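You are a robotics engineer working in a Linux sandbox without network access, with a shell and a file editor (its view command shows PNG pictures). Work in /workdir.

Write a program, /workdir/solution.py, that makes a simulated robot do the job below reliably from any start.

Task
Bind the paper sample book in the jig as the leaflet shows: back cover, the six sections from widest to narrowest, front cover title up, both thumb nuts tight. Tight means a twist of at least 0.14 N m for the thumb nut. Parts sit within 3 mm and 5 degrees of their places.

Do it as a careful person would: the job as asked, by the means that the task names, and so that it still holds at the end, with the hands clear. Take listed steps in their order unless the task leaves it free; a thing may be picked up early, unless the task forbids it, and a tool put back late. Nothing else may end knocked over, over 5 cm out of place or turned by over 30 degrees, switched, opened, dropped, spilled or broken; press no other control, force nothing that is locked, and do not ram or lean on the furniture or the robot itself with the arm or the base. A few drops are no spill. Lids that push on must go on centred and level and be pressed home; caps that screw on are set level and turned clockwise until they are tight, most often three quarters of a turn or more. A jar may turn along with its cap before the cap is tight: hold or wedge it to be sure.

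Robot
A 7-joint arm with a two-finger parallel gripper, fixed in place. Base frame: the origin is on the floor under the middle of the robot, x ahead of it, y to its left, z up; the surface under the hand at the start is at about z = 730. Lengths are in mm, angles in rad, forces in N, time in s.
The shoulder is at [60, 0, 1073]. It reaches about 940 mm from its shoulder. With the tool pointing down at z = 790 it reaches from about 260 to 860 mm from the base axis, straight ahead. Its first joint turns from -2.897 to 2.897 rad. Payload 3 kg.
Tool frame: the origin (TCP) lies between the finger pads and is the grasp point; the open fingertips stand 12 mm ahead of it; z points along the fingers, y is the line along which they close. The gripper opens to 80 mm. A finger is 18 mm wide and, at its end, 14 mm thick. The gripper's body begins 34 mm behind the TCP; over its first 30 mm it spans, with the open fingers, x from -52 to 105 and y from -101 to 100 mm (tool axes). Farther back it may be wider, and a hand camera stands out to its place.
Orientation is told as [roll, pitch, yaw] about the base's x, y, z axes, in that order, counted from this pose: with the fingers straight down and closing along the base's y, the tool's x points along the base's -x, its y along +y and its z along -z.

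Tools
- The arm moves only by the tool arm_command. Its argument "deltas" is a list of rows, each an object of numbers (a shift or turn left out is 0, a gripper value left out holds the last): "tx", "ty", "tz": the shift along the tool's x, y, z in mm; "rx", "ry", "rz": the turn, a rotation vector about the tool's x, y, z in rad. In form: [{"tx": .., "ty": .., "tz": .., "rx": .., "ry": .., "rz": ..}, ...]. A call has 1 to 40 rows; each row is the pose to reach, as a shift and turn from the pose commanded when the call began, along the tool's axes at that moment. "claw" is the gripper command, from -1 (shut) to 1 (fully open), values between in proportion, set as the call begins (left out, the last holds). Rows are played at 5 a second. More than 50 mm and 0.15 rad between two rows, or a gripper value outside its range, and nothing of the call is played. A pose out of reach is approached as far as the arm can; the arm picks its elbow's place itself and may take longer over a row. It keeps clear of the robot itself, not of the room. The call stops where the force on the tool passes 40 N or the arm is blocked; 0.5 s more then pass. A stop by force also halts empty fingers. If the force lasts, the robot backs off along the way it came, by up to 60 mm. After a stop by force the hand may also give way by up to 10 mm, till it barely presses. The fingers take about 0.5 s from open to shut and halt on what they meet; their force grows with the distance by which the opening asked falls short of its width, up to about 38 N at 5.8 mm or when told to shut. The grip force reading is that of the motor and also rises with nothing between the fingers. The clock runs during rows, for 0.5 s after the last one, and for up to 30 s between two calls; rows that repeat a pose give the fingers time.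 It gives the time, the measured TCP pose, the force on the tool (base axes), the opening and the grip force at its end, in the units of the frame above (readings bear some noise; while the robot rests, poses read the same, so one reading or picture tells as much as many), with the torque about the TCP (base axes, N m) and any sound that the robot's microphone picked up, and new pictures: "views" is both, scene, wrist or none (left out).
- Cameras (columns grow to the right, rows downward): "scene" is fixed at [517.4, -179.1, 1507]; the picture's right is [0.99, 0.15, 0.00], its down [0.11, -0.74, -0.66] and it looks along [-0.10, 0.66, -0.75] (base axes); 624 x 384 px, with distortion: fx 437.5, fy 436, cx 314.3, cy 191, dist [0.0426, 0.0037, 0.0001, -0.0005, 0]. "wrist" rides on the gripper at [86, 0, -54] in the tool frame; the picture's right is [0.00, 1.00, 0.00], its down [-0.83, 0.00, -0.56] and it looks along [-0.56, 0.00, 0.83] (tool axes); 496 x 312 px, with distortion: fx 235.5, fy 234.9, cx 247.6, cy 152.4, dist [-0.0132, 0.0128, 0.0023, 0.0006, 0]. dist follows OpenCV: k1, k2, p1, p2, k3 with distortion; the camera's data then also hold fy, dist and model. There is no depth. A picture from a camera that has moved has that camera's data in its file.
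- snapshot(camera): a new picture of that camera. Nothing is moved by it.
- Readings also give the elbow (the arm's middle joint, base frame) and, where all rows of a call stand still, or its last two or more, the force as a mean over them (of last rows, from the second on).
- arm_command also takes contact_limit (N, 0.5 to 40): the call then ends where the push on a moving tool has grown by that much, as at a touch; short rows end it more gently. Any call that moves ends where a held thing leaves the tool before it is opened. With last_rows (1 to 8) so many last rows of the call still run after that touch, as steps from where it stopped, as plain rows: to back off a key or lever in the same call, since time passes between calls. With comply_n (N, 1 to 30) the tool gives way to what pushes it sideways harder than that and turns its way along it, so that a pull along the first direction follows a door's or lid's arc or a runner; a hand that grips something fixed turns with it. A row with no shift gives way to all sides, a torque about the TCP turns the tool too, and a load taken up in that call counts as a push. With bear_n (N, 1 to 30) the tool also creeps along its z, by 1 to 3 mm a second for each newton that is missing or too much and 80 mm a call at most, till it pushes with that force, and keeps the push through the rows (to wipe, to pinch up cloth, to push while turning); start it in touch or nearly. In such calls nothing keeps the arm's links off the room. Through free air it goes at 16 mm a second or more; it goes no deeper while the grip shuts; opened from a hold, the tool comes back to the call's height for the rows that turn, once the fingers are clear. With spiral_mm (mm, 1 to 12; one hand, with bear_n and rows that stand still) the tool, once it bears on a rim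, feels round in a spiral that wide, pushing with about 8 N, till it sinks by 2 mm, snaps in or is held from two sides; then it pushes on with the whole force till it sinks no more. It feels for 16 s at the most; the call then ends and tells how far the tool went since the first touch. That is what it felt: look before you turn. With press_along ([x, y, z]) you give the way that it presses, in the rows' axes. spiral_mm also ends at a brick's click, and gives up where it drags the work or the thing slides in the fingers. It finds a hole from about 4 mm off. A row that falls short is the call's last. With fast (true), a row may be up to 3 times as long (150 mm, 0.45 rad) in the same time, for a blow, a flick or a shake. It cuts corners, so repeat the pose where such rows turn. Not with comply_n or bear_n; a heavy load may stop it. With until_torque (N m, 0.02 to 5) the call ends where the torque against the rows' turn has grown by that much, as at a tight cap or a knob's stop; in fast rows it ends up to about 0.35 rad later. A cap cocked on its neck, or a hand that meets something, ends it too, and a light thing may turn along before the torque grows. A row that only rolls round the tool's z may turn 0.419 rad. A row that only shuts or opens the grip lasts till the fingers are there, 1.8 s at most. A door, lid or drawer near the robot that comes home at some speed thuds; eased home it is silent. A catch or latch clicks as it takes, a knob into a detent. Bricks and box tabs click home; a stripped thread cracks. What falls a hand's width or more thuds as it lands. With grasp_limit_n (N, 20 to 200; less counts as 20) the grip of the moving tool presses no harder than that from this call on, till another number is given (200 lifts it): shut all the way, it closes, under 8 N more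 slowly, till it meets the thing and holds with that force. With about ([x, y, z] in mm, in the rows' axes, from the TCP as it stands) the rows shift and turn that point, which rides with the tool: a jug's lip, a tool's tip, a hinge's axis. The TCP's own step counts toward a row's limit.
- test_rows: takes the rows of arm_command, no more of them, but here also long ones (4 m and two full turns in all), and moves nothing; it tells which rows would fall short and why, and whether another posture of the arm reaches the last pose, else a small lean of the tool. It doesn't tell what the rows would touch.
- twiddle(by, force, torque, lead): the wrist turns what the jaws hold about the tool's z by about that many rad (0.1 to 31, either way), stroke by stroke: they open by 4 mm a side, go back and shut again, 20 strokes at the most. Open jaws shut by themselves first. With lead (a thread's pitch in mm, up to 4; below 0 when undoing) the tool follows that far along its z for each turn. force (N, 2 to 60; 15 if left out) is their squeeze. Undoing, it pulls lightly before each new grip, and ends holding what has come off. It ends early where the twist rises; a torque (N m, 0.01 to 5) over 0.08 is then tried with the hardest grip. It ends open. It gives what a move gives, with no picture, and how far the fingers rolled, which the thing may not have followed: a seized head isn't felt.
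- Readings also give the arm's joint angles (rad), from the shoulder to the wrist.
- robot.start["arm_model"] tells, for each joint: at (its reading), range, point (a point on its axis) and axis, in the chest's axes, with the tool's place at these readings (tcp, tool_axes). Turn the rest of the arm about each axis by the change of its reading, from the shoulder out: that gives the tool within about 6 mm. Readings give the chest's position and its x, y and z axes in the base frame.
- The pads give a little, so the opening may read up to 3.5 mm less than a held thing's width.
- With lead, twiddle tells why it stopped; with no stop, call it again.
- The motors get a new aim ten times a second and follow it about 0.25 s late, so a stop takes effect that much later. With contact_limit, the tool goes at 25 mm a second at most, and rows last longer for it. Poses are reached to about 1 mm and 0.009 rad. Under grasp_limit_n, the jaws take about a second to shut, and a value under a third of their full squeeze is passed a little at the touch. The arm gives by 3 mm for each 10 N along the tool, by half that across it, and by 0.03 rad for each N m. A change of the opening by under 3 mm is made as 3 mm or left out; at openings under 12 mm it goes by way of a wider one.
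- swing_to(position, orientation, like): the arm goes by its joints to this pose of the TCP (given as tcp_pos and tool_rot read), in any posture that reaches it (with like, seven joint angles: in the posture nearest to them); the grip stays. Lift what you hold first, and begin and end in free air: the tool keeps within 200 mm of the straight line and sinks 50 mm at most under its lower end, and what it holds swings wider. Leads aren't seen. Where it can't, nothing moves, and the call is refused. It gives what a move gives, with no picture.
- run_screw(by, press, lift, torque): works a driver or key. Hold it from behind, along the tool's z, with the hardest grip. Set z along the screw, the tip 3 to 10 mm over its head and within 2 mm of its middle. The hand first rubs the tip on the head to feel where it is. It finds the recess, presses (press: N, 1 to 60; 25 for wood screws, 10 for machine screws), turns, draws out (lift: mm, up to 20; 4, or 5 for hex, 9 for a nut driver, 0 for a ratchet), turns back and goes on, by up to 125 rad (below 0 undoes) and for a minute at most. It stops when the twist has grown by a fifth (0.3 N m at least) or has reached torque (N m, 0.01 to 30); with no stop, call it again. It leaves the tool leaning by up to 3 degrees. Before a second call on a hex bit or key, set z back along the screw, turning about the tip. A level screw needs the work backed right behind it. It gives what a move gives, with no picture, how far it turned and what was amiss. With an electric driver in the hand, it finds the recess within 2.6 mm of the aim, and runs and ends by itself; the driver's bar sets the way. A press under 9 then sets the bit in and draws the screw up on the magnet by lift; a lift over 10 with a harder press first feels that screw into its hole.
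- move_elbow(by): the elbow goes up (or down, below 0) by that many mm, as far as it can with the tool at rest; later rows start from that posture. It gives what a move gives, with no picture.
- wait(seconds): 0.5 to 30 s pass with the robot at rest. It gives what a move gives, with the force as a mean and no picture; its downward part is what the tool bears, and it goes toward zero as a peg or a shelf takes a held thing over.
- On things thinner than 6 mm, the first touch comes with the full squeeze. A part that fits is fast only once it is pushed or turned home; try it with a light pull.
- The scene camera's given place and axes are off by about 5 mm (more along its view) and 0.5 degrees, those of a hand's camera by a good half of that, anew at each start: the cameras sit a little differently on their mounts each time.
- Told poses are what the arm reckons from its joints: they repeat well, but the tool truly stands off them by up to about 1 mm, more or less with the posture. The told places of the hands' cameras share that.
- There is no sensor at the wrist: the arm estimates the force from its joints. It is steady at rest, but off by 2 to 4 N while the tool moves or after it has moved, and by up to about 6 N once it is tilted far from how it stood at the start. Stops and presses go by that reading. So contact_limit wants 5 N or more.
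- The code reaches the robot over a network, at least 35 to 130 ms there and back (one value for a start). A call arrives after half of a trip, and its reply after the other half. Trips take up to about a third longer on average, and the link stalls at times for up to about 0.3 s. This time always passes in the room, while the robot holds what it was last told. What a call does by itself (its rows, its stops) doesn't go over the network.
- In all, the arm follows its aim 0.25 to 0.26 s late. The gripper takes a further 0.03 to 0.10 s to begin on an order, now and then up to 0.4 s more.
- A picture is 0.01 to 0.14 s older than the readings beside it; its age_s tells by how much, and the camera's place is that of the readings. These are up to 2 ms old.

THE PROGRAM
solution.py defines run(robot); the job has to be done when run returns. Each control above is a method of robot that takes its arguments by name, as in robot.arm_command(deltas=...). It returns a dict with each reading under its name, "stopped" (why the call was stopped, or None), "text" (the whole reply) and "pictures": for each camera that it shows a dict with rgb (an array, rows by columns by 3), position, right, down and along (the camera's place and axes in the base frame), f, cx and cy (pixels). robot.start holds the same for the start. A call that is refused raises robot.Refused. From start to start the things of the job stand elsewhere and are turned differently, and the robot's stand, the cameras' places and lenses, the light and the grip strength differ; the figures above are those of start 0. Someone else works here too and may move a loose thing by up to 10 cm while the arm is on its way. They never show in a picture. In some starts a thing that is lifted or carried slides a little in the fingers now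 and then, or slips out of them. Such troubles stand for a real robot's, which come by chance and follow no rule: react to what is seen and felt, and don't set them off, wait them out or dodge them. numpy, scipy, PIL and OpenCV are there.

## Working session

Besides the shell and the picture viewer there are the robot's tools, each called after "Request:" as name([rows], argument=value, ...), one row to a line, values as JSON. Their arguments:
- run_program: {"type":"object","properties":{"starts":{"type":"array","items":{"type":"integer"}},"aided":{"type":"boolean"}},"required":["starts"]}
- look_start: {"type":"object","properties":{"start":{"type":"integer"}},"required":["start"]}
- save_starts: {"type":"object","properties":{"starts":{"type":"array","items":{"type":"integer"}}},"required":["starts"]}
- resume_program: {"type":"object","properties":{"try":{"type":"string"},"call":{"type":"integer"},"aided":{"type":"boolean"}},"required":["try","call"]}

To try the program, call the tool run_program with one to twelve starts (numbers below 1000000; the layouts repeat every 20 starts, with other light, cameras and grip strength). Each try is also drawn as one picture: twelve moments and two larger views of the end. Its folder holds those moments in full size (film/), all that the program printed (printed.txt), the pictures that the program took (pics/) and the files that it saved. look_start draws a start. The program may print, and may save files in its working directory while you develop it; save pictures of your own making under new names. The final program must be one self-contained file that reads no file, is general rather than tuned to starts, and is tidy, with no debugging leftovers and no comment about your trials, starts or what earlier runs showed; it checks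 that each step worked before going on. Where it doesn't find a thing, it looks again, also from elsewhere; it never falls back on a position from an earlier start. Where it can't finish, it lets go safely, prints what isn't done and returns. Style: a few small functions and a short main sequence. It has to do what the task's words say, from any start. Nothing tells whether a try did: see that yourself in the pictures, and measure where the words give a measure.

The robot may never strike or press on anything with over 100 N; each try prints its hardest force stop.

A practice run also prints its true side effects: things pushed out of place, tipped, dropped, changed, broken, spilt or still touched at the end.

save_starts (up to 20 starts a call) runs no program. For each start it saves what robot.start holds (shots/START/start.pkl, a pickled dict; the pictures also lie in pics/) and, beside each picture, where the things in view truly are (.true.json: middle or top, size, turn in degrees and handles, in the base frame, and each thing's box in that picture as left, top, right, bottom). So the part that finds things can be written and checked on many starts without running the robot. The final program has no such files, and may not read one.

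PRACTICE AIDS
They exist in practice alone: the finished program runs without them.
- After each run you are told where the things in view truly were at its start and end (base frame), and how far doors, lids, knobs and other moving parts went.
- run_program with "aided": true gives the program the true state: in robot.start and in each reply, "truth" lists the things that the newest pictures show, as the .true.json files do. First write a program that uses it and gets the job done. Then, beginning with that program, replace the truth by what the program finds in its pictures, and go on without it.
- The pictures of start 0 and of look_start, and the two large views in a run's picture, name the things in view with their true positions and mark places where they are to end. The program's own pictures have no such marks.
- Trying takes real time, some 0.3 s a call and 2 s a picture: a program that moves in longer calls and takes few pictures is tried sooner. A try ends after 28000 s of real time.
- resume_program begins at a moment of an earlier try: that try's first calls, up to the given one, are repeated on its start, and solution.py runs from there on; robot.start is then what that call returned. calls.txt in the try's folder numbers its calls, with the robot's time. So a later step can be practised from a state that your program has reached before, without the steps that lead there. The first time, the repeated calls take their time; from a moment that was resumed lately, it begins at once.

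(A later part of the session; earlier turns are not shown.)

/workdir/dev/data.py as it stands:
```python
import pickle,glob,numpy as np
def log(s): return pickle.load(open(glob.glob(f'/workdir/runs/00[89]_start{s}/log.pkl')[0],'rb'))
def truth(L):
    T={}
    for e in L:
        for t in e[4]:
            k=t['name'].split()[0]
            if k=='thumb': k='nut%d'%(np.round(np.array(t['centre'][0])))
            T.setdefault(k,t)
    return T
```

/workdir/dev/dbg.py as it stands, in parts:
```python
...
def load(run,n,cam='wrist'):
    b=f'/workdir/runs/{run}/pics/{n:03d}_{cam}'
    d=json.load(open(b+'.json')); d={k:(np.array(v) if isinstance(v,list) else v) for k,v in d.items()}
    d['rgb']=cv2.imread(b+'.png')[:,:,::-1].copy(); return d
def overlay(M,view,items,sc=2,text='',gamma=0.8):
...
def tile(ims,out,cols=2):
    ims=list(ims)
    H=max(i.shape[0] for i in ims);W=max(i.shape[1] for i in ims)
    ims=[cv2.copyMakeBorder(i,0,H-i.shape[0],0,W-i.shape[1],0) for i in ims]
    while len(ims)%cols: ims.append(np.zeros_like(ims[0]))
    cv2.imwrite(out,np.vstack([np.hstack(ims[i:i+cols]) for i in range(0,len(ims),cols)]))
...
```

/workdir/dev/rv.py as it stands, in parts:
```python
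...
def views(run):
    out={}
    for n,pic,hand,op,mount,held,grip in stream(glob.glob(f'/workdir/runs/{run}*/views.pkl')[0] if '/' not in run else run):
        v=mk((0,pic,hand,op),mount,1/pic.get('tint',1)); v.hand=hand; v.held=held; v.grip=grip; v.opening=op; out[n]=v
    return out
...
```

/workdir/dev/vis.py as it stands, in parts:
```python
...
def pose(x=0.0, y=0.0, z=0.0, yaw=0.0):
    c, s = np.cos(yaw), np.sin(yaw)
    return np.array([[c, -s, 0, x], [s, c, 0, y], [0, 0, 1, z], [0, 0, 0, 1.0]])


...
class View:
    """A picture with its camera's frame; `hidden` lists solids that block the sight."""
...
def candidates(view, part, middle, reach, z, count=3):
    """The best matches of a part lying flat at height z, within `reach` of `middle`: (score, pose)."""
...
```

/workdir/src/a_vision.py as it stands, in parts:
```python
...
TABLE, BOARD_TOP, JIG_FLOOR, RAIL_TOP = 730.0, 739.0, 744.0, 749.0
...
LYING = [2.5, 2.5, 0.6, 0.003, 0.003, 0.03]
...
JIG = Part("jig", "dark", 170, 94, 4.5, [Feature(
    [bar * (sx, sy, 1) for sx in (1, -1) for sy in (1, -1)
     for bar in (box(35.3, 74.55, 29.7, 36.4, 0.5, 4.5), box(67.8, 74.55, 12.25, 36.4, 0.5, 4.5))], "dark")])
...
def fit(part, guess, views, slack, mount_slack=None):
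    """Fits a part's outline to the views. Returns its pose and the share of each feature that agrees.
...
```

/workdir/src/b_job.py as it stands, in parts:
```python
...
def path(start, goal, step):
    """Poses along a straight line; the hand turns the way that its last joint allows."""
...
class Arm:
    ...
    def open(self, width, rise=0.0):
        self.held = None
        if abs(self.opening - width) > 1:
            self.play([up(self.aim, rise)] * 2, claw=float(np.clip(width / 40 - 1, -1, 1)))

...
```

```bash
cd /workdir; cat src/make.sh src/c_debug.py src/drops.py src/quick.py src/nuttest.py dev/rv.py dev/dbg.py dev/nt.sh; ls -la runs/016_start*
```

```text
#!/bin/sh
cd /workdir/src
if [ "$1" = final ]; then cat a_vision.py b_job.py > ../solution.py; else cat a_vision.py b_job.py c_debug.py $@ > ../solution.py; fi
python3 -m py_compile ../solution.py && wc -l ../solution.py


# ---- development hooks ----
import sys, pickle, time
_T0=time.time(); _TRUE={}
sys.path.insert(0,'/workdir/dev')
import dbg
from dbg import p6
np.set_printoptions(precision=2,suppress=True,linewidth=200)
_M=sys.modules.get(__name__)
_F=open('trace.txt','w'); _S={'n':0,'t':0,'arm':None,'pic':0}; _LOG=[]
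def _tr(*a): print(f"[{_S['n']} {_S['t']:.0f}s {(time.time()-_T0)/60:.1f}m]",*a,file=_F,flush=True)
def _truth(items):
    _S['truth']=items
    for t in items:
        key=(tuple(t['centre']),t['yaw'],t['tilt']); olds=_TRUE.setdefault(t['name'],[])
        same=lambda o: norm(np.subtract(o[0],key[0]))<1.8 and abs(o[1]-key[1])<1.5 and abs(o[2]-key[2])<1.5
        if not any(same(o) for o in olds[-(3 if 'nut' in t['name'] else 1):]):
            if olds: _tr('    TRUE',t['name'],*key)
            olds.append(key)
class _R:
    def __init__(s,r): s.r=r; s.start=r.start; s.Refused=r.Refused
    def __getattr__(s,k):
        f=getattr(s.r,k)
        def g(**kw):
            r=f(**kw); _S['n']+=1; _S['t']=r.get('time',_S['t']) or _S['t']
            if r.get('stopped'): _tr('STOP',k,r['stopped'][11:110].replace('the force on the tool changed by as much as was asked; the commanded pose now lies on the','touch')[:70],r.get('tcp_pos'),r.get('force'),r.get('gripper_width'))
            extra={a:b for a,b in r.items() if a not in ('stopped','text','time','tcp_pos','tool_rot','force','wrist_torque','gripper_width','grip_force','joint angles','elbow','chest position','chest axes','pictures','truth','taken','mean force','stops so far') and not a.startswith(('joints allow','stopped in','out of reach' if k=='move_elbow' else 'zz'))}
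            if extra: _tr('EXTRA',k,extra)
            if 'spiral_mm' in kw or k=='twiddle': _tr('TEXT',' | '.join(l for l in r['text'].split('\n') if not l.startswith(('chest','elbow','joint','mean','wrist_t','time')))[:600])
            if k=='move_elbow': _tr('ELBOW',_S.get('j'),'->',r['joint angles'],r['elbow'])
            _S['j']=r.get('joint angles') or _S.get('j')
            if r.get('stopped') and 'as much as' not in r['stopped']: _tr('   joints',_S['j'])
            if k=='snapshot': _truth(r.get('truth') or [])
            return r
        return g
_look=Arm.look
def _look2(s):
    v=_look(s); v.picture['n']=_S['n']
    pickle.dump((_S['n'],{**v.picture,'rgb':(v.picture['rgb']*s.tint).round().astype(np.uint8),'tint':s.tint,'truth':_S.get('truth')},s.hand,s.opening,s.mount,s.held and s.held.name,s.grip),open('views.pkl','ab')); return v
Arm.look=_look2
_fit=fit; _Q=[0]
def fit(part,guess,views,slack,mount_slack=None):
    w,s=_fit(part,guess,views,slack,mount_slack)
    if not _Q[0]:
        d=step_to(guess,w); _tr('  fit',part.name,p6(w),'d',np.r_[d[:3],np.degrees(d[3:])],s)
        pickle.dump(([v.picture.get('n') for v in views],part.name,guess,w,s,views[0].hidden),open('fits.pkl','ab'))
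    return w,s
_rec=recognise
def recognise(view,part,middle,reach,levels,slacks=(LYING,)):
    _Q[0]+=1; sc,w=_rec(view,part,middle,reach,levels,slacks); _Q[0]-=1
    if w is not None or reach<150: _tr('  recognise',part.name,NUTS.index(part) if part in NUTS else '','tumbled' if len(slacks)>1 else '',len(view),f'{sc:.2f}',w is not None and p6(w))
    return sc,w
def _wrap(cls,name,show=lambda s,r:''):
    f=getattr(cls,name)
    def g(s,*a,**k):
        args=[x.name if isinstance(x,Part) else round(x,1) for x in a if isinstance(x,(Part,int,float))]
        if name not in ('lower','close_on'): _tr(name,*args)
        try: r=f(s,*a,**k)
        except Setback as e: _tr('  !! in',name,e); raise
        if show(s,r): _tr('  ->',name,*args,show(s,r))
        return r
    setattr(cls,name,g)
_wrap(Arm,'lower',lambda s,r:f'left {r:.1f} z {s.hand[2,3]:.1f}'); _wrap(Arm,'close_on',lambda s,r:f'{s.opening} {p6(s.grip)}')
_wrap(Bench,'overview',lambda s,r:s.leaflet is not None and p6(s.leaflet))
_wrap(Bench,'find',lambda s,r:f'{NUTS.index(r[0]) if r[0] in NUTS else str()} {p6(r[1])}')
for _n in ('look_around','draw','take','pick','set_down'): _wrap(Bench,_n)
_pick=Bench.pick
def _pick2(s,p,w,g):
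    if np.any(np.array(g)[[0,2]]): _tr('  grasp',np.array(g))
    return _pick(s,p,w,g)
Bench.pick=_pick2
_wrap(Bench,'way_out',lambda s,r:f'{r}')
_wrap(Book,'calibrate',lambda s,r:p6(s.arm.mount)); _wrap(Book,'holds',lambda s,r:f'{r} seat {p6(s.seat)}'); _wrap(Book,'align',lambda s,r:'grip '+p6(s.arm.grip))
_wrap(Arm,'feel_in',lambda s,r:p6(s.hand))
for _n in ('lay','fasten','let_go','retighten'): _wrap(Book,_n)
_wrap(Book,'sink',lambda s,r:f'{r}')
_run=run
def run(robot): import os; _tr(os.getcwd()); _truth(robot.start.get('truth') or []); _run(_R(robot))
_play=Arm.play; _dropped=set(); _drng=np.random.default_rng(); _carry=[None]
_fetch=Book.fetch
def _fetch2(s,part,target,hidden=()):
    _fetch(s,part,target,hidden); key=(part.name,len(s.nuts))
    _carry[0]=None
    if key not in _dropped:
        _dropped.add(key)
        if part is NUT or _drng.random()<DROP_P: _carry[0]=(target[:2,3].copy(),_drng.uniform(*DROP_R)*norm(target[:2,3]-s.arm.load[:2,3]))
Book.fetch=_fetch2
def _play2(s,frames,trust=0.6,**o):
    if s.held and _carry[0] is not None:
        goal,left=_carry[0]
        near=[i for i,f in enumerate(frames) if norm((f@s.grip)[:2,3]-goal)<=max(left,3)]
        if near:
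            _carry[0]=None; k=near[0]; part=s.held
            if k>0: _play(s,frames[:k],trust,**o)
            s.held=None; _tr('DROP',part.name,'left',round(left),p6(s.load))
            _play(s,(frames[k:]+frames[-1:])[:2],claw=float(min(1,(part.width+8)/40-1)))
            s.held=part
            return _play(s,[s.aim]*2,claw=-1.0)
    return _play(s,frames,trust,**o)
Arm.play=_play2
DROP_P,DROP_R=0.4,(0.0,0.8)
def _tighten(s,post):
    s.arm.held=None
    st=s.arm.read(s.arm.robot.twiddle(by=4.5,force=15,torque=TORQUE,lead=1),1)
    return not st
Book.tighten=_tighten
_non=Book.nut_on
def _nut_on(s,x):
    n=_non(s,x)
    return None if n is None else levelled(n,788)
Book.nut_on=_nut_on
def _nutrun(robot):
    arm=Arm(robot); bench=Bench(arm); book=Book(arm,bench); rng=np.random.default_rng()
    full=[carry(place_of(l),l.top) for l in LAYERS]
    book.prepare()
    LAYERS_ALL=list(LAYERS)
    order=[BACK,SECTIONS[0],SECTIONS[3],FRONT]
    global place_of
    place_of=lambda p: pose(0,(BACK.width-p.width)/2,sum(l.height for l in order[:order.index(p)]))
    for p in order: book.add(p)
    t0=time.time(); n=0
    def take():
        book.fetch(NUT,book.post(-40),book.stack(book.layers)); return True
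    while time.time()-t0<24*60:
        for _ in range(4):
            ok=book.attempt(take)
            if ok: break
        t=[x for x in _S['truth'] if 'nut' in x['name']]
        _tr('RESULT',n,ok,[(x['centre'],x['tilt']) for x in t]); n+=1
        if not ok: return
        a=arm.load[:2,3]; goal=book.jig@pose(rng.uniform(-130,130),rng.uniform(-60,70))
        f=book.jig[:3,3].copy()
        hand=pose(*goal[:2,3],TRAVEL_Z,heading(arm.hand)+rng.uniform(-.5,.5))
        if abs(twist(hand))>2.4: hand=hand@pose(yaw=-np.sign(twist(hand)))
        arm.travel(hand,8); _tr('DROP',p6(arm.load)); arm.open(28)
def _run(robot):
    try: _nutrun(robot)
    except (Unfinished,Setback) as e: print('Stopped',e)
from v2 import *
import glob
def stream(f):
    o=[]
    with open(f,'rb') as h:
        while True:
            try: o.append(pickle.load(h))
            except EOFError: return o
PARTS={p.name:p for p in LAYERS+[NUT,JIG]}
def views(run):
    out={}
    for n,pic,hand,op,mount,held,grip in stream(glob.glob(f'/workdir/runs/{run}*/views.pkl')[0] if '/' not in run else run):
        v=mk((0,pic,hand,op),mount,1/pic.get('tint',1)); v.hand=hand; v.held=held; v.grip=grip; v.opening=op; out[n]=v
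    return out
def fits(run): return stream(glob.glob(f'/workdir/runs/{run}*/fits.pkl')[0])
def crop(v,pt,r=(40,40),sc=6,items=(),gamma=0.8,text=''):
    c=v.project(np.array(pt,float)).astype(int); im=dbg.overlay(V,v,items,sc=sc,gamma=gamma)
    x0=max(0,c[0]-r[0])*sc;y0=max(0,c[1]-r[1])*sc
    im=im[y0:y0+2*r[1]*sc,x0:x0+2*r[0]*sc].copy(); cv2.putText(im,text,(5,18),0,0.6,(255,255,255),2); return im
import cv2, numpy as np, json, os
def load(run,n,cam='wrist'):
    b=f'/workdir/runs/{run}/pics/{n:03d}_{cam}'
    d=json.load(open(b+'.json')); d={k:(np.array(v) if isinstance(v,list) else v) for k,v in d.items()}
    d['rgb']=cv2.imread(b+'.png')[:,:,::-1].copy(); return d
def overlay(M,view,items,sc=2,text='',gamma=0.8):
    im=cv2.resize((255*(view.rgb[:,:,::-1]/255)**gamma).astype(np.uint8),None,fx=sc,fy=sc,interpolation=cv2.INTER_CUBIC)
    for part,where in items:
        e=M.Evidence(view,part,where,2)
        if not len(e.pixels): continue
        d,t=e.nearest(0.8)
        for p,o in zip(e.pixels,(abs(d)<0.8)&(t>0.2)):
            cv2.circle(im,tuple(np.round(((p+.5)*sc-.5)*16).astype(int)),14,(0,255,0) if o else (255,0,255),-1,cv2.LINE_AA,4)
    cv2.putText(im,text,(5,18),0,0.55,(255,255,255),3);cv2.putText(im,text,(5,18),0,0.55,(0,0,0),1)
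    return im
def tile(ims,out,cols=2):
    ims=list(ims)
    H=max(i.shape[0] for i in ims);W=max(i.shape[1] for i in ims)
    ims=[cv2.copyMakeBorder(i,0,H-i.shape[0],0,W-i.shape[1],0) for i in ims]
    while len(ims)%cols: ims.append(np.zeros_like(ims[0]))
    cv2.imwrite(out,np.vstack([np.hstack(ims[i:i+cols]) for i in range(0,len(ims),cols)]))
def p6(T):
    from scipy.spatial.transform import Rotation as Ro
    r,p,y=Ro.from_matrix(T[:3,:3]).as_euler('xyz',degrees=True)
    return f'[{T[0,3]:.2f} {T[1,3]:.2f} {T[2,3]:.2f} r{r:.2f} p{p:.2f} y{y:.2f}]'
#!/bin/sh
awk '/take thumb/{f=1} f' $1/trace.txt | grep -E "RESULT|DROP|TRUE|-> find|-> choose|!!|set_down|draw|look_around|left the tool|40 N|close_on|-> lower (34|16)" | grep -v "in take" | sed 's/thumb nut//' | cut -c1-130
runs/016_start42:
total 2108
drwxr-xr-x  2 agent agent    4096 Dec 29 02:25 .
drwxr-xr-x 55 agent agent    4096 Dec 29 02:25 ..
-rw-r--r--  1 agent agent   25671 Jan  1  1970 calls.txt
-rw-r--r--  1 agent agent 1663864 Jan  1  1970 film.png
-rw-r--r--  1 agent agent  302945 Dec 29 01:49 fits.pkl
-rw-r--r--  1 agent agent    1048 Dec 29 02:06 printed.txt
-rw-r--r--  1 agent agent   59260 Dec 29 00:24 solution.py
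-rw-r--r--  1 agent agent   85194 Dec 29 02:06 trace.txt

runs/016_start47:
total 14524
drwxr-xr-x  2 agent agent     4096 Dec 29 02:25 .
drwxr-xr-x 55 agent agent     4096 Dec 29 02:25 ..
-rw-r--r--  1 agent agent     1153 Jan  1  1970 calls.txt
-rw-r--r--  1 agent agent  1708678 Jan  1  1970 film.png
-rw-r--r--  1 agent agent      178 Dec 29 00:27 printed.txt
-rw-r--r--  1 agent agent    59260 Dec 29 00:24 solution.py
-rw-r--r--  1 agent agent     1147 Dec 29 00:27 trace.txt
-rw-r--r--  1 agent agent 13075933 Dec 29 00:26 views.pkl

runs/016_start57:
total 2080
drwxr-xr-x  2 agent agent    4096 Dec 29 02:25 .
drwxr-xr-x 55 agent agent    4096 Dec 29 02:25 ..
-rw-r--r--  1 agent agent   20555 Jan  1  1970 calls.txt
-rw-r--r--  1 agent agent 1655348 Jan  1  1970 film.png
-rw-r--r--  1 agent agent  293159 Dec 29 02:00 fits.pkl
-rw-r--r--  1 agent agent     945 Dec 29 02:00 printed.txt
-rw-r--r--  1 agent agent   59260 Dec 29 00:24 solution.py
-rw-r--r--  1 agent agent   75515 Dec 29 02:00 trace.txt

runs/016_start58:
total 2192
drwxr-xr-x  2 agent agent    4096 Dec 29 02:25 .
drwxr-xr-x 55 agent agent    4096 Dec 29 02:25 ..
-rw-r--r--  1 agent agent   17409 Jan  1  1970 calls.txt
-rw-r--r--  1 agent agent 1855065 Jan  1  1970 film.png
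-rw-r--r--  1 agent agent  234288 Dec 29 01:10 fits.pkl
-rw-r--r--  1 agent agent    1149 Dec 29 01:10 printed.txt
-rw-r--r--  1 agent agent   59260 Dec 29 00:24 solution.py
-rw-r--r--  1 agent agent   53370 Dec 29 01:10 trace.txt
```

```bash
cd /workdir; cat runs/016_start47/trace.txt runs/016_start47/printed.txt; cat dev/v2.py; cd dev; cat > /tmp/j47.py <<'E'
import sys; sys.path.insert(0,'/workdir/dev')
from rv import *
vs=views('016_start47')
ims=[dbg.overlay(V,vs[n],[],sc=1,text=str(n)) for n in list(vs)[:12]]
dbg.tile(ims,'/workdir/v/j47.png',3)
E
python3 /tmp/j47.py
```

```text
[0 0s 0.0m] /workdir/runs/016_start47
[0 0s 0.0m]     TRUE thumb nut (590.0, 428.0, 745.0) -49.0 0
[0 0s 0.0m] calibrate
[0 0s 0.0m] overview 0.0
[2 2s 0.1m]   -> overview 0.0 [609.98 656.97 730.00 r0.00 p0.00 y-46.46]
[2 2s 0.1m] find jig
[6 6s 0.2m]   recognise jig   2 0.75 False
[10 11s 0.4m]   recognise jig   2 0.75 False
[10 11s 0.4m] overview 0.0
[12 14s 0.5m]   -> overview 0.0 [612.74 656.92 730.00 r0.00 p0.00 y-45.60]
[16 17s 0.7m]   recognise jig   2 0.75 False
[20 20s 0.8m]   recognise jig   2 0.75 False
[20 20s 0.8m] overview 0.3 -0.3
[24 26s 1.0m]   -> overview 0.3 -0.3 [612.74 656.92 730.00 r0.00 p0.00 y-45.60]
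[24 26s 1.0m] overview -0.7 0.7
[28 35s 1.4m]   -> overview -0.7 0.7 [612.74 656.92 730.00 r0.00 p0.00 y-45.60]
[32 42s 1.7m]   recognise jig   2 0.75 False
[36 44s 1.8m]   recognise jig   2 0.75 False
[40 47s 1.9m]   recognise jig   2 0.75 False
[40 47s 1.9m] overview 0.1 -0.1
[44 52s 2.1m]   -> overview 0.1 -0.1 [612.91 656.97 730.00 r0.00 p0.00 y-43.88]
[48 58s 2.4m]   recognise jig   2 0.75 False
[52 62s 2.5m]   recognise jig   2 0.75 False
[56 65s 2.6m]   recognise jig   2 0.75 False
[56 65s 2.6m] let_go
Stopped: the jig can't be found. Not done: back cover, blue section, green section, yellow section, orange section, pink section, red section, front cover, thumb nut, thumb nut.
import sys; sys.path.insert(0,'/workdir/src')
from a_vision import *
import a_vision as V
from data import log,truth
import dbg,pickle,time
from dbg import p6
np.set_printoptions(precision=2,suppress=True,linewidth=200)
GAIN=pickle.load(open('/workdir/dev/gains.pkl','rb'))
def mk(e,mount=np.eye(4),gain=1):
    w=e[3]/2
    fingers=[carry(e[2],np.vstack([box(-10,10,w-1.5,w+15,-13,12),box(-12,12,w+6,w+27,30,36)])*(1,k,1)) for k in (1,-1)]
    return View({**e[1],'rgb':e[1]['rgb']*gain},mount,fingers)
```

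View /workdir/v/j47.png

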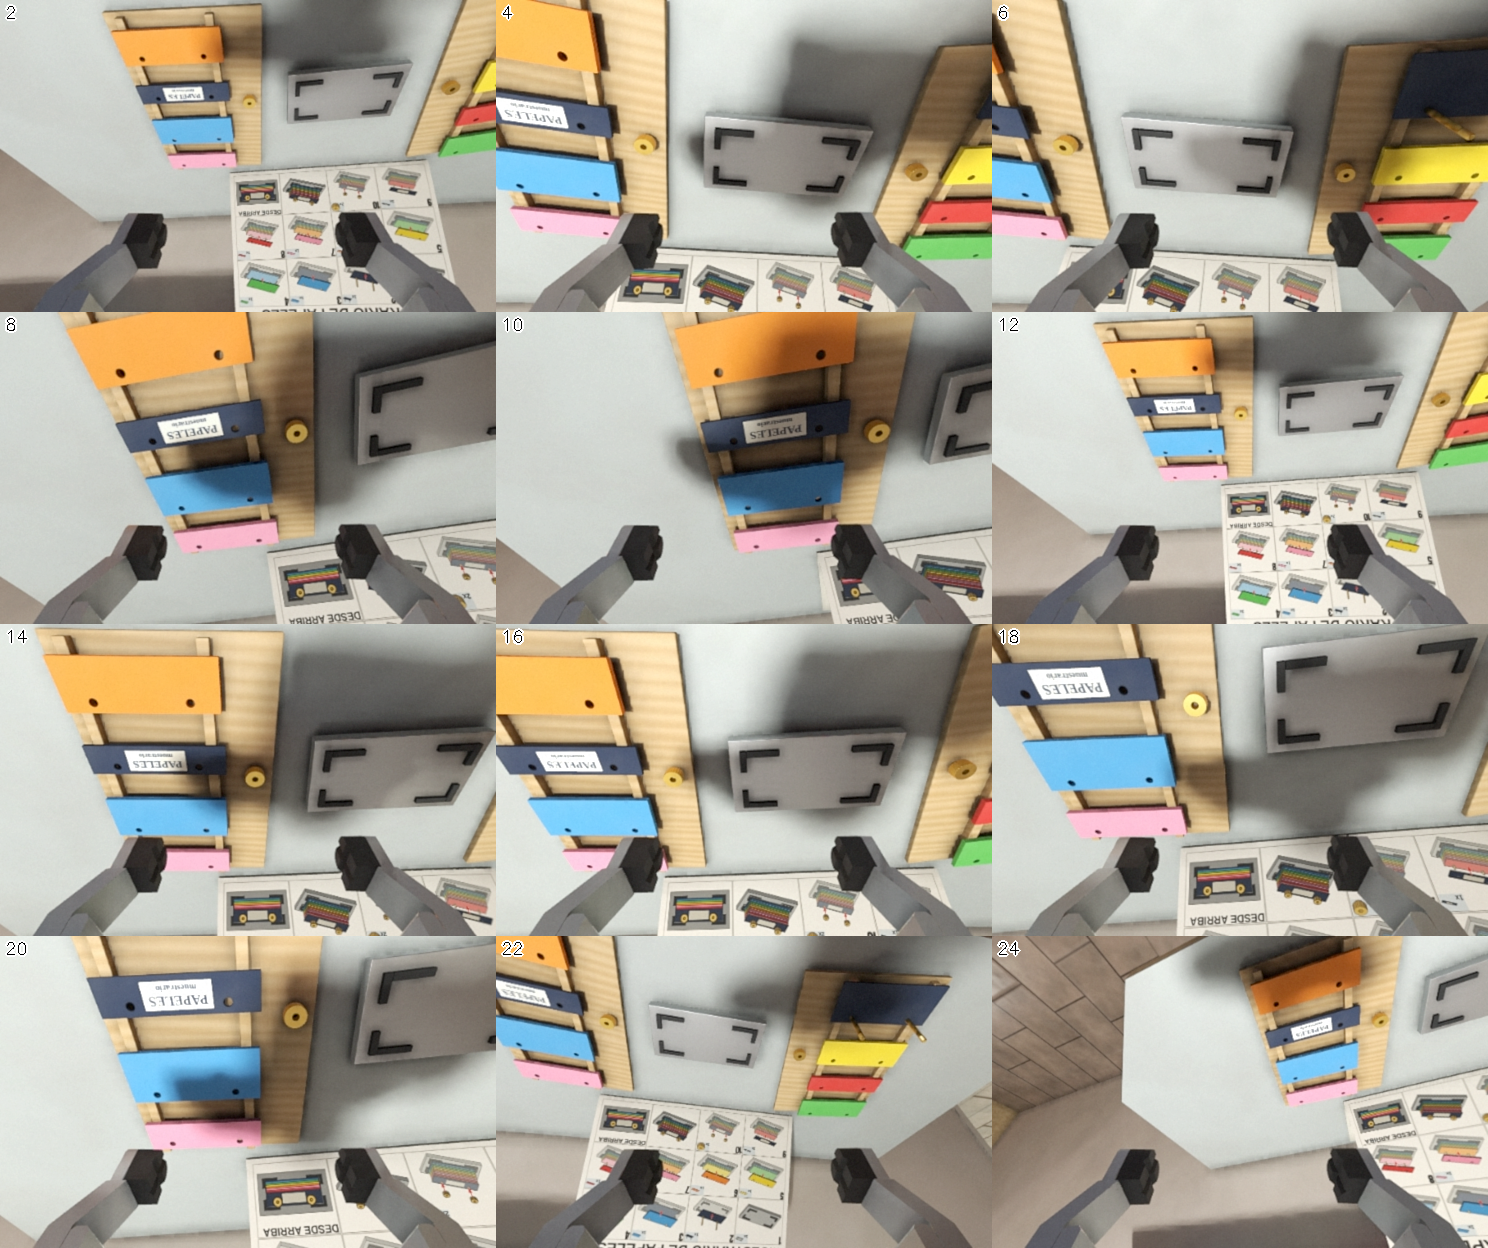

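```bash
cd /workdir/dev; cat > /tmp/j47.py <<'E'
import sys; sys.path.insert(0,'/workdir/dev')
from rv import *
vs=views('016_start47')
for a,b in ((4,6),(14,16)):
    two=[vs[a],vs[b]]
    c=candidates(two,JIG,pose(495,537),130,JIG_FLOOR,2)
    for s,g in c:
        w,sup=fit(JIG,g,two,LYING); print(a,b,round(s,2),p6(g),p6(w),sup,[fit(JIG,g,[v],LYING)[1] for v in two])
        w,sup=fit(JIG,g,two,[3,3,4,0.01,0.01,0.03]); print('   free z',p6(w),sup)
        two=[View(v.picture,v.mount,v.hidden) for v in two]
        w,sup=fit(JIG,g,two,[3, 3, 0.2, 0.002, 0.002, 0.03], [4] * 3 + [0.006] * 3); print('   mount',p6(w),sup,p6(inv(two[0].told)@two[0].frame))
E
python3 /tmp/j47.py; grep -h -A3 "find jig" ../runs/01[2-6]*/trace.txt | grep "recognise jig" | awk '{print $7}' | sort -n | tr '\n' ' '; grep -h -- "-> calibrate" ../runs/01[2-6]*/trace.txt | cut -d']' -f2
```

```text
4 6 0.71 [490.50 535.00 744.00 r0.00 p0.00 y136.00] [492.80 538.00 741.51 r0.34 p0.02 y135.34] [0.69] [array([0.52]), array([0.51])]
   free z [494.89 540.71 736.23 r0.13 p0.18 y135.29] [0.99]
   mount [492.31 537.38 743.98 r0.01 p-0.00 y135.02] [0.98] [-0.06 0.35 -8.87 r-0.11 p0.00 y0.32]
4 6 0.39 [568.00 465.00 744.00 r0.00 p0.00 y140.00] [570.95 463.11 743.95 r0.02 p0.02 y138.11] [0.43] [array([0.45]), array([0.43])]
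   free z [571.04 463.13 743.85 r0.09 p0.08 y138.07] [0.43]
   mount [569.64 464.94 743.98 r-0.01 p0.01 y135.44] [0.43] [2.59 3.32 -7.54 r-0.06 p0.21 y0.28]
14 16 0.72 [493.00 532.50 744.00 r0.00 p0.00 y136.00] [493.97 535.34 742.10 r0.29 p0.19 y135.18] [0.67] [array([0.66]), array([0.59])]
   free z [494.87 540.56 735.06 r0.19 p0.14 y135.30] [0.95]
   mount [493.38 535.90 743.98 r0.02 p-0.07 y135.00] [0.99] [-3.71 -0.01 -8.61 r-0.16 p0.29 y0.40]
14 16 0.29 [488.00 657.50 744.00 r0.00 p0.00 y48.00] [489.74 661.00 744.29 r0.01 p-0.01 y48.40] [0.19] [array([0.13]), array([0.15])]
   free z [486.90 659.26 749.75 r0.37 p-0.55 y48.74] [0.3]
   mount [487.90 658.79 744.00 r0.00 p-0.00 y49.84] [0.31] [-1.86 -0.74 -1.29 r0.01 p-0.05 y0.07]
[361.76 [361.84 [376.08 [376.17 [385.17 [385.38 [388.17 [388.33 [403.04 [423.02 [453.71 [573.83 [575.62 0.75 0.75 0.99 0.99 0.99 0.99 0.99 0.99 0.99 0.99 0.99 1.00 1.00 436.35 538.11 572.78 579.97    -> calibrate [2.27 -2.55 -1.13 r-0.12 p-0.34 y-0.23
   -> calibrate [-1.05 1.59 -3.31 r0.15 p0.26 y0.06
   -> calibrate [-1.04 2.13 1.22 r0.40 p0.56 y0.36
   -> calibrate [1.49 -2.96 0.61 r-0.21 p0.13 y0.36
   -> calibrate [0.08 -3.17 5.95 r-0.00 p-0.13 y0.04
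   -> calibrate [0.80 3.10 7.33 r0.09 p-0.13 y0.07
   -> calibrate [2.07 -2.65 -6.07 r-0.50 p-0.10 y0.12
   -> calibrate [0.96 0.88 2.14 r-0.19 p-0.21 y-0.29
   -> calibrate [1.56 -0.80 -4.35 r0.04 p-0.22 y-0.04
   -> calibrate [2.35 -0.58 -1.41 r0.07 p-0.15 y0.17
   -> calibrate [-0.90 -1.83 5.39 r0.12 p-0.04 y0.11
   -> calibrate [-2.29 1.16 4.75 r-0.36 p-0.09 y0.04
   -> calibrate [1.14 3.25 6.88 r0.08 p-0.26 y0.16
   -> calibrate [1.89 -0.39 -1.71 r0.04 p0.01 y-0.11
   -> calibrate [-0.45 -1.63 4.84 r0.07 p-0.21 y0.09
   -> calibrate [-2.39 1.74 4.30 r-0.24 p-0.05 y0.03
   -> calibrate [-3.83 -1.24 -0.27 r-0.13 p0.10 y-0.30
   -> calibrate [-2.70 -0.06 -0.88 r-0.54 p0.41 y-0.23
   -> calibrate [-2.46 1.56 0.62 r0.27 p0.26 y-0.25
   -> calibrate [0.47 -1.15 1.75 r-0.18 p-0.05 y-0.13
   -> calibrate [-0.33 -1.78 -2.50 r0.07 p-0.06 y-0.45
   -> calibrate [0.29 -0.75 -0.77 r0.03 p0.11 y-0.16
   -> calibrate [-1.68 0.05 4.18 r0.06 p0.21 y0.13
```

```bash
cd /workdir; cat runs/016_start58/printed.txt; grep -vE "  fit |recognise" runs/016_start58/trace.txt | awk '/lay red/{f=1} f' | cut -c1-170 | head -90
```

```text
Setback: the back cover slipped out of the fingers
Setback: the fingers can't get down beside the back cover
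Setback: the fingers can't get down beside the back cover
Setback: the fingers can't get down beside the back cover
Setback: the orange section slipped out of the fingers
Setback: the fingers can't get down beside the orange section
Setback: the fingers can't get down beside the orange section
Setback: the fingers can't get down beside the orange section
Setback: the fingers can't get down beside the orange section
Setback: the pink section slipped out of the fingers
Setback: the red section slipped out of the fingers
Setback: the fingers can't get down beside the red section
Setback: the fingers can't get down beside the red section
Setback: the fingers can't get down beside the red section
Setback: the fingers can't get down beside the red section
Setback: the fingers can't get down beside the red section
Setback: the fingers can't get down beside the red section
Setback: the fingers can't get down beside the red section
Stopped: the red section isn't in its place. Not done: red section, front cover, thumb nut, thumb nut.
[556 738s 32.4m] lay red section
[556 738s 32.4m] take red section
[556 738s 32.4m] find red section
[560 742s 32.6m]   -> find red section  [110.86 725.69 749.00 r-0.02 p-0.01 y-45.58]
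[560 742s 32.6m] pick red section
[566 750s 33.0m]   -> lower 16 2 left -0.9 z 758.9
[567 752s 33.0m]   -> close_on red section 35.3 [0.43 0.00 -10.03 r-0.02 p-0.12 y-179.67]
[569 755s 33.3m] DROP red section left 43 [264.12 608.71 814.37 r-0.08 p-0.24 y-94.19]
[571 757s 33.4m]   !! in lay the red section slipped out of the fingers
[571 757s 33.4m] let_go
[572 759s 33.4m] holds red section
[575 761s 33.6m]     TRUE red paper section (227.0, 619.0, 733.0) -116.0 0
[577 762s 33.6m]   -> holds red section False seat [0.06 0.20 0.00 r0.00 p0.00 y0.02]
[577 762s 33.6m] lay red section
[577 762s 33.6m] take red section
[577 762s 33.6m] find red section
[581 765s 33.8m]   -> find red section  [227.55 619.30 729.80 r-0.00 p0.04 y-116.44]
[581 765s 33.8m] way_out red section
[581 765s 33.8m]   -> way_out red section [-25.98  15.     0.  ]
[581 765s 33.8m] draw red section
[587 777s 34.3m]   -> lower 19 4 left -0.4 z 754.7
[588 780s 34.5m] STOP arm_command row 14: touch r [226.8, 619.0, 748.6] [1.0, 0.6, -0.1] 0.0
[589 782s 34.6m] STOP arm_command row 5: touch ro [226.9, 619.2, 748.6] [1.6, 0.9, -0.7] 0.0
[589 782s 34.6m]   -> lower 12 left 5.9 z 748.6
[591 785s 34.8m] find red section
[595 793s 35.1m]     TRUE red paper section (205.0, 631.0, 733.0) -134.0 0
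[597 794s 35.2m]   -> find red section  [206.14 630.45 730.33 r0.03 p-0.04 y-133.85]
[597 794s 35.2m]   grasp [0.   3.14 0.3 ]
[597 794s 35.2m] pick red section
[604 806s 35.7m] STOP arm_command row 5: touch ro [201.0, 625.9, 753.6] [1.6, -2.5, -0.7] 47.9
[605 807s 35.8m] STOP arm_command row 3: touch ro [201.2, 626.2, 753.5] [0.4, -1.9, -0.3] 48.0
[605 807s 35.8m]   -> lower 16 2 left 10.5 z 753.5
[605 807s 35.8m]   !! in pick the fingers can't get down beside the red section
[605 807s 35.8m]   !! in take the fingers can't get down beside the red section
[605 807s 35.8m]   !! in lay the fingers can't get down beside the red section
[605 807s 35.8m] let_go
[606 808s 35.8m] holds red section
[612 818s 36.3m]   -> holds red section False seat [0.06 0.20 0.00 r0.00 p0.00 y0.02]
[612 818s 36.3m] lay red section
[612 818s 36.3m] take red section
[612 818s 36.3m] find red section
[616 821s 36.4m]   -> find red section  [206.11 630.91 729.53 r-0.01 p-0.00 y-133.93]
[616 821s 36.4m]   grasp [50.  0.  0.]
[616 821s 36.4m] pick red section
[622 828s 36.8m] STOP arm_command row 5: touch ro [170.5, 595.4, 751.5] [0.1, -1.9, 1.1] 47.9
[623 829s 36.9m] STOP arm_command row 3: touch ro [170.8, 595.7, 751.5] [0.6, -4.1, 4.8] 47.9
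[623 829s 36.9m]   -> lower 16 2 left 10.6 z 751.5
[623 829s 36.9m]   !! in pick the fingers can't get down beside the red section
[623 829s 36.9m]   !! in take the fingers can't get down beside the red section
[623 829s 36.9m]   !! in lay the fingers can't get down beside the red section
[623 829s 36.9m] let_go
[624 831s 36.9m] holds red section
[630 836s 37.2m]   -> holds red section False seat [0.06 0.20 0.00 r0.00 p0.00 y0.02]
[630 836s 37.2m] lay red section
[630 836s 37.2m] take red section
[630 836s 37.2m] find red section
[634 839s 37.4m]   -> find red section  [205.97 630.43 730.60 r0.02 p-0.07 y-133.88]
[634 839s 37.4m] way_out red section
[634 839s 37.4m]   -> way_out red section [-25.98 -15.     0.  ]
[634 839s 37.4m] draw red section
[640 850s 37.9m]   -> lower 19 4 left 0.4 z 755.2
[641 854s 38.0m] STOP arm_command row 13: touch r [205.9, 630.3, 748.5] [0.5, -0.6, 0.5] 0.0
[642 855s 38.1m] STOP arm_command row 4: touch ro [206.0, 630.3, 748.4] [0.7, -0.8, 0.9] 0.0
[642 855s 38.1m]   -> lower 12 left 5.2 z 748.4
[644 858s 38.4m] find red section
[646 861s 38.5m] ELBOW [0.93, 0.644, 0.468, 1.902, -0.44, 0.696, -2.972] -> [1.075, 0.607, 0.314, 1.911, -0.29, 0.667, -3.067] [154.0, 227.0, 1288.1]
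[649 868s 38.8m]     TRUE red paper section (180.0, 615.0, 733.0) -137.0 0
[649 868s 38.8m]     TRUE thumb nut (195.0, 680.0, 745.0) -46.0 0
[649 868s 38.8m]     TRUE left paper board (157.0, 749.0, 739.0) -47.0 0
[651 870s 38.9m]   -> find red section  [180.99 615.02 730.54 r0.03 p-0.02 y-136.61]
[651 870s 38.9m] pick red section
[657 877s 39.2m] STOP arm_command row 6: touch ro [180.6, 615.3, 751.5] [2.0, -1.6, -1.2] 47.6
[658 879s 39.3m] STOP arm_command row 3: touch ro [180.4, 615.5, 751.5] [1.6, -1.7, -0.5] 47.5
[658 879s 39.3m]   -> lower 16 2 left 10.2 z 751.5
[658 879s 39.3m]   !! in pick the fingers can't get down beside the red section
[658 879s 39.3m]   !! in take the fingers can't get down beside the red section
[658 879s 39.3m]   !! in lay the fingers can't get down beside the red section
[658 879s 39.3m] let_go
[659 880s 39.4m] holds red section
[665 885s 39.6m]   -> holds red section False seat [0.06 0.20 0.00 r0.00 p0.00 y0.02]
[665 885s 39.6m] lay red section
[665 885s 39.6m] take red section
[665 885s 39.6m] find red section
[669 889s 39.9m]   -> find red section  [181.12 614.79 730.06 r0.01 p-0.01 y-136.66]
[669 889s 39.9m]   grasp [25.    3.14  0.15]
[669 889s 39.9m] pick red section
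[678 903s 40.5m] STOP arm_command row 6: touch ro [159.7, 596.9, 752.5] [2.3, -1.7, -0.5] 47.5
[679 904s 40.5m] STOP arm_command row 3: touch ro [159.2, 596.4, 752.7] [0.2, -2.1, 1.5] 47.5
[679 904s 40.5m]   -> lower 16 2 left 11.8 z 752.7
[679 904s 40.5m]   !! in pick the fingers can't get down beside the red section
```

```bash
cd /workdir; for r in 57 42; do echo == $r; cat runs/016_start$r/printed.txt | sort | uniq -c; sh dev/nt.sh runs/016_start$r | head -60; done
```

```text
== 57
      1 Setback: the green section slipped out of the fingers
      5 Setback: the hand was stopped on its way
      1 Setback: the orange section slipped out of the fingers
      1 Setback: the pink section slipped out of the fingers
      3 Setback: the posts can't be seen where it should be
      2 Setback: the thumb nut can't be seen where it should be
      4 Setback: the thumb nut slipped out of the fingers
      1 Setback: the yellow section slipped out of the fingers
      1 Stopped: a thumb nut isn't tight. Not done: thumb nut.
[466 639s 30.7m]   -> find  0 [266.55 518.37 739.07 r0.00 p0.00 y-0.00]
[472 647s 30.9m]   -> lower 16 2 left 0.5 z 754.4
[473 649s 31.0m]   -> close_on  18.7 [0.38 0.00 -15.34 r0.12 p0.23 y-89.91]
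[475 652s 31.2m] DROP  left 3 [312.97 463.88 812.66 r0.12 p0.23 y5.26]
[481 660s 31.6m]     TRUE  (328.0, 491.0, 740.0) 108.0 90
[488 668s 32.0m] look_around
[497 687s 33.1m]   -> find  2 [330.14 490.77 729.54 r0.00 p0.00 y-160.35]
[504 714s 34.2m]   -> lower 16 2 left -0.7 z 748.1
[505 716s 34.4m]   -> close_on  12.7 [4.41 0.00 -18.96 r-31.57 p0.14 y90.04]
[505 716s 34.4m] set_down
[510 728s 35.8m]   -> lower 34 2 left 9.3 z 759.0
[515 733s 36.0m]     TRUE  (516.0, 237.0, 749.0) -153.0 90
[517 734s 36.2m]   -> find  0 [489.34 330.24 739.18 r0.00 p0.00 y-1.33]
[523 749s 36.8m]   -> lower 16 2 left -0.4 z 753.8
[524 751s 36.9m]   -> close_on  18.7 [-0.14 0.00 -14.73 r-0.24 p0.08 y-135.05]
[527 754s 37.3m]     TRUE  (324.0, 451.0, 819.0) 2.0 0
[532 758s 37.6m]     TRUE  (324.0, 450.0, 806.0) 2.0 0
[539 788s 41.8m]     TRUE  (324.0, 450.0, 800.0) 105.0 0
[541 789s 41.9m]     TRUE  (516.0, 237.0, 749.0) -153.0 90
[545 795s 42.2m] look_around
[554 810s 42.9m]   -> find  0 [328.13 446.40 791.11 r-0.00 p-0.00 y0.72]
[561 829s 43.7m]   -> lower 16 2 left -0.2 z 806.1
[562 830s 43.9m]   -> close_on  19.0 [-0.50 0.00 -15.07 r-0.11 p-0.00 y-90.01]
[564 832s 44.4m] DROP  left 33 [363.54 457.87 813.83 r-0.23 p-0.12 y-9.39]
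[570 841s 44.9m]     TRUE back cover (402.0, 452.0, 775.0) 32.0 3
[570 841s 44.9m]     TRUE blue paper section (402.0, 454.0, 755.0) 33.0 3
[570 841s 44.9m]     TRUE green paper section (402.0, 456.0, 761.0) 33.0 3
[570 841s 44.9m]     TRUE yellow paper section (400.0, 458.0, 767.0) 33.0 3
[570 841s 44.9m]     TRUE orange paper section (398.0, 458.0, 773.0) 32.0 3
[570 841s 44.9m]     TRUE pink paper section (397.0, 459.0, 779.0) 32.0 3
[570 841s 44.9m]     TRUE red paper section (396.0, 461.0, 785.0) 32.0 3
[570 841s 44.9m]     TRUE front cover (394.0, 462.0, 790.0) 32.0 3
[570 841s 44.9m]     TRUE  (356.0, 447.0, 802.0) 118.0 3
[576 848s 45.3m] look_around
[589 892s 47.3m] look_around
[598 906s 48.1m]   -> find  0 [357.09 446.25 795.59 r3.53 p-1.40 y-0.07]
[604 931s 48.9m]   -> lower 16 2 left -0.6 z 810.5
[605 932s 49.1m]   -> close_on  19.2 [-0.08 0.00 -15.08 r-0.01 p0.26 y-90.22]
[608 935s 49.9m]     TRUE back cover (423.0, 500.0, 780.0) 92.0 16
[608 935s 49.9m]     TRUE blue paper section (423.0, 494.0, 762.0) 93.0 16
[608 935s 49.9m]     TRUE green paper section (421.0, 497.0, 767.0) 92.0 16
[608 935s 49.9m]     TRUE yellow paper section (418.0, 498.0, 772.0) 93.0 16
[608 935s 49.9m]     TRUE orange paper section (416.0, 499.0, 778.0) 92.0 16
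[608 935s 49.9m]     TRUE pink paper section (414.0, 500.0, 784.0) 92.0 16
[608 935s 49.9m]     TRUE red paper section (412.0, 502.0, 790.0) 92.0 16
[608 935s 49.9m]     TRUE front cover (410.0, 502.0, 795.0) 92.0 16
[608 935s 49.9m]     TRUE  (402.0, 468.0, 818.0) 172.0 15
[608 935s 49.9m]   !! in align the  can't be seen where it should be
[608 935s 49.9m] set_down
[610 939s 50.9m] STOP arm_command row 2: the force on the tool passed its limit at 40 N (the readings ar [518.3, 237.8, 814.6] [-1
[610 939s 50.9m]   !! in set_down the hand was stopped on its way
[615 949s 52.0m]     TRUE back cover (530.0, 285.0, 779.0) 77.0 10
[615 949s 52.0m]     TRUE blue paper section (530.0, 281.0, 760.0) 78.0 10
[615 949s 52.0m]     TRUE green paper section (529.0, 284.0, 766.0) 77.0 10
[615 949s 52.0m]     TRUE yellow paper section (526.0, 285.0, 771.0) 77.0 10
[615 949s 52.0m]     TRUE orange paper section (523.0, 286.0, 777.0) 77.0 10
[615 949s 52.0m]     TRUE pink paper section (521.0, 287.0, 783.0) 77.0 10
[615 949s 52.0m]     TRUE red paper section (518.0, 289.0, 788.0) 77.0 10
[615 949s 52.0m]     TRUE front cover (516.0, 290.0, 793.0) 78.0 10
[615 949s 52.0m]     TRUE  (515.0, 239.0, 749.0) 180.0 80
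== 42
      1 Setback: the blue section slipped out of the fingers
      1 Setback: the fingers missed the red section
      1 Setback: the fingers missed the thumb nut
      2 Setback: the front cover slipped out of the fingers
      2 Setback: the green section slipped out of the fingers
      1 Setback: the pink section slipped out of the fingers
      1 Setback: the red section can't be seen where it should be
      1 Setback: the red section slipped out of the fingers
      4 Setback: the thumb nut can't be seen where it should be
      5 Setback: the thumb nut slipped out of the fingers
      1 Stopped: the thumb nut can't be found. Not done: thumb nut.
[614 878s 45.1m] look_around
[623 898s 46.0m]   -> find  0 [589.97 401.47 739.13 r0.01 p0.00 y-0.01]
[630 910s 46.5m]   -> lower 16 2 left -0.5 z 753.9
[631 912s 46.6m]   -> close_on  19.2 [0.09 0.00 -14.87 r0.09 p-0.07 y-134.79]
[633 915s 46.8m] DROP  left 101 [536.27 490.06 813.63 r-0.08 p-0.07 y-48.90]
[639 922s 47.1m]     TRUE  (452.0, 454.0, 736.0) -94.0 180
[645 927s 47.5m] look_around
[655 950s 48.6m]   -> find  3 [452.62 454.66 729.09 r0.00 p0.00 y0.59]
[660 977s 49.6m]   !! in pick the  can't be seen where it should be
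[671 989s 50.2m] look_around
[680 1009s 51.4m]   -> find  3 [452.43 454.71 729.35 r0.00 p0.00 y2.29]
[687 1040s 52.5m]   -> lower 16 2 left 0.8 z 743.0
[688 1042s 52.6m]   -> close_on  18.6 [-0.03 0.00 -13.54 r-0.11 p-0.11 y-90.01]
[688 1042s 52.6m] set_down
[690 1047s 53.0m] STOP arm_command row 16: the held thing left the tool; the commanded pose is now the me [543.7, 380.8, 829.8] [0
[690 1047s 53.0m]   !! in set_down the  slipped out of the fingers
[694 1051s 53.3m]     TRUE  (429.0, 486.0, 736.0) 29.0 0
[700 1056s 53.6m] look_around
[713 1098s 55.6m] look_around
[727 1136s 57.4m]   -> find  0 [370.56 629.20 741.87 r0.00 p-0.00 y0.02]
[733 1149s 57.9m]   -> lower 16 2 left 0.2 z 756.7
[734 1151s 58.1m]   -> close_on  18.6 [0.08 0.00 -14.85 r-0.32 p0.00 y-134.96]
[737 1153s 58.3m]     TRUE  (482.0, 576.0, 816.0) -124.0 1
[737 1153s 58.3m]     TRUE left paper board (335.0, 708.0, 739.0) -54.0 0
[737 1153s 58.3m]   !! in align the  can't be seen where it should be
[737 1153s 58.3m] set_down
[741 1162s 59.0m]   -> lower 34 2 left 6.8 z 756.3
[746 1167s 59.2m]     TRUE  (635.0, 311.0, 745.0) -129.0 0
[752 1173s 59.5m]   -> find  0 [635.76 311.72 738.35 r0.00 p-0.00 y-0.03]
[758 1182s 59.8m]   -> lower 16 2 left -0.2 z 753.0
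[759 1184s 59.9m]   -> close_on  19.2 [0.08 0.00 -14.75 r-0.08 p-0.08 y-134.96]
[762 1188s 60.2m]     TRUE  (481.0, 579.0, 819.0) -116.0 0
[762 1188s 60.2m]     TRUE  (429.0, 486.0, 736.0) 29.0 0
[767 1191s 60.4m]     TRUE  (480.0, 578.0, 806.0) -116.0 0
[776 1220s 64.6m]     TRUE yellow paper section (498.0, 541.0, 763.0) -45.0 0
[776 1220s 64.6m]     TRUE  (481.0, 580.0, 799.0) -22.0 0
[782 1227s 65.0m] look_around
[795 1271s 67.1m] look_around
[803 1291s 68.1m]   -> find  0 [481.04 581.35 793.40 r-0.00 p0.00 y2.56]
[810 1319s 69.2m]   -> lower 16 2 left -0.4 z 808.1
[811 1320s 69.4m]   -> close_on  19.4 [0.60 0.00 -14.82 r-0.20 p0.20 y-135.09]
[813 1322s 70.0m] STOP arm_command row 2: the held thing left the tool; the commanded pose is now the mea [519.9, 542.0, 828.0] [-
[817 1327s 70.2m]     TRUE back cover (558.0, 575.0, 765.0) -44.0 20
[817 1327s 70.2m]     TRUE blue paper section (555.0, 570.0, 746.0) -43.0 20
[817 1327s 70.2m]     TRUE green paper section (558.0, 574.0, 751.0) -43.0 20
[817 1327s 70.2m]     TRUE yellow paper section (561.0, 577.0, 756.0) -43.0 20
[817 1327s 70.2m]     TRUE orange paper section (563.0, 580.0, 761.0) -44.0 20
[817 1327s 70.2m]     TRUE pink paper section (566.0, 583.0, 766.0) -44.0 20
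[817 1327s 70.2m]     TRUE red paper section (569.0, 586.0, 770.0) -44.0 20
[817 1327s 70.2m]     TRUE front cover (571.0, 588.0, 774.0) -44.0 20
[817 1327s 70.2m]     TRUE  (549.0, 624.0, 785.0) 2.0 20
[817 1327s 70.2m]     TRUE  (429.0, 486.0, 736.0) 29.0 0
[824 1334s 70.6m]   -> find  0 [430.45 486.48 729.76 r0.00 p-0.01 y-0.04]
[830 1342s 70.9m]   -> lower 16 2 left -0.1 z 744.7
[831 1344s 71.0m]   -> close_on  19.0 [-0.34 0.00 -15.14 r0.01 p0.17 y-90.29]
[833 1348s 71.3m] STOP arm_command row 9: the held thing left the tool; the commanded pose is now the mea [509.6, 514.1, 828.6] [-
[837 1351s 71.4m]     TRUE  (495.0, 507.0, 750.0) 61.0 0
[843 1357s 71.8m] look_around
[845 1368s 72.4m]   -> find  1 [578.35 515.63 761.86 r0.00 p0.00 y-131.47]
[850 1387s 73.1m]   -> lower 16 2 left 0.0 z 776.6
```

```bash
cd /workdir; cat dev/data.py; ls shots | head -30; ls shots/0 shots/0/pics; python3 - <<'E'
import json,glob
f=glob.glob('/workdir/shots/0/pics/*scene*.true.json')[0]
d=json.load(open(f)); 
for t in (d if isinstance(d,list) else d.get('things',d)): print(t)
E
```

```text
import pickle,glob,numpy as np
def log(s): return pickle.load(open(glob.glob(f'/workdir/runs/00[89]_start{s}/log.pkl')[0],'rb'))
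def truth(L):
    T={}
    for e in L:
        for t in e[4]:
            k=t['name'].split()[0]
            if k=='thumb': k='nut%d'%(np.round(np.array(t['centre'][0])))
            T.setdefault(k,t)
    return T
0
1
10
11
12
13
14
15
16
17
18
19
2
3
4
5
6
7
8
9
shots/0:
pics
start.pkl

shots/0/pics:
000_scene.json
000_scene.png
000_scene.true.json
000_wrist.json
000_wrist.png
000_wrist.true.json
{'name': 'binding jig', 'centre': [402.0, 504.0, 739.0], 'size': [170.0, 94.0, 19.0], 'yaw': 128.0, 'tilt': 0, 'foot_top_z': [730.0, 749.0], 'box': [276, 156, 346, 220]}
{'name': 'back cover', 'centre': [134.0, 593.0, 775.0], 'size': [134.0, 58.0, 53.0], 'yaw': -45.0, 'tilt': 0, 'foot_top_z': [749.0, 802.0], 'box': [186, 118, 233, 165]}
{'name': 'blue paper section', 'centre': [597.0, 322.0, 752.0], 'size': [130.0, 56.0, 6.0], 'yaw': -39.0, 'tilt': 0, 'foot_top_z': [749.0, 755.0], 'box': [358, 231, 426, 289]}
{'name': 'green paper section', 'centre': [300.0, 759.0, 752.0], 'size': [130.0, 52.0, 6.0], 'yaw': -45.0, 'tilt': 0, 'foot_top_z': [749.0, 755.0], 'box': [266, 94, 309, 127]}
{'name': 'yellow paper section', 'centre': [194.0, 653.0, 752.0], 'size': [130.0, 48.0, 6.0], 'yaw': -45.0, 'tilt': 0, 'foot_top_z': [749.0, 755.0], 'box': [218, 115, 260, 150]}
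{'name': 'orange paper section', 'centre': [505.0, 209.0, 752.0], 'size': [130.0, 44.0, 6.0], 'yaw': -39.0, 'tilt': 0, 'foot_top_z': [749.0, 755.0], 'box': [306, 273, 373, 337]}
{'name': 'pink paper section', 'centre': [648.0, 384.0, 752.0], 'size': [130.0, 40.0, 6.0], 'yaw': -39.0, 'tilt': 0, 'foot_top_z': [749.0, 755.0], 'box': [387, 213, 448, 263]}
{'name': 'red paper section', 'centre': [246.0, 706.0, 752.0], 'size': [130.0, 36.0, 6.0], 'yaw': -45.0, 'tilt': 0, 'foot_top_z': [749.0, 755.0], 'box': [245, 106, 282, 137]}
{'name': 'front cover', 'centre': [549.0, 263.0, 751.0], 'size': [134.0, 32.0, 4.0], 'yaw': -39.0, 'tilt': 0, 'foot_top_z': [749.0, 753.0], 'box': [334, 254, 397, 311]}
{'name': 'thumb nut', 'centre': [270.0, 593.0, 745.0], 'size': [20.0, 19.0, 13.0], 'yaw': -45.0, 'tilt': 0, 'foot_top_z': [739.0, 752.0], 'box': [258, 148, 267, 156]}
{'name': 'thumb nut', 'centre': [489.0, 341.0, 745.0], 'size': [20.0, 19.0, 13.0], 'yaw': -39.0, 'tilt': 0, 'foot_top_z': [739.0, 752.0], 'box': [333, 240, 343, 250]}
{'name': 'left paper board', 'centre': [230.0, 661.0, 739.0], 'size': [190.0, 300.0, 19.0], 'yaw': -45.0, 'tilt': 0, 'foot_top_z': [730.0, 749.0], 'box': [185, 103, 321, 183]}
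```

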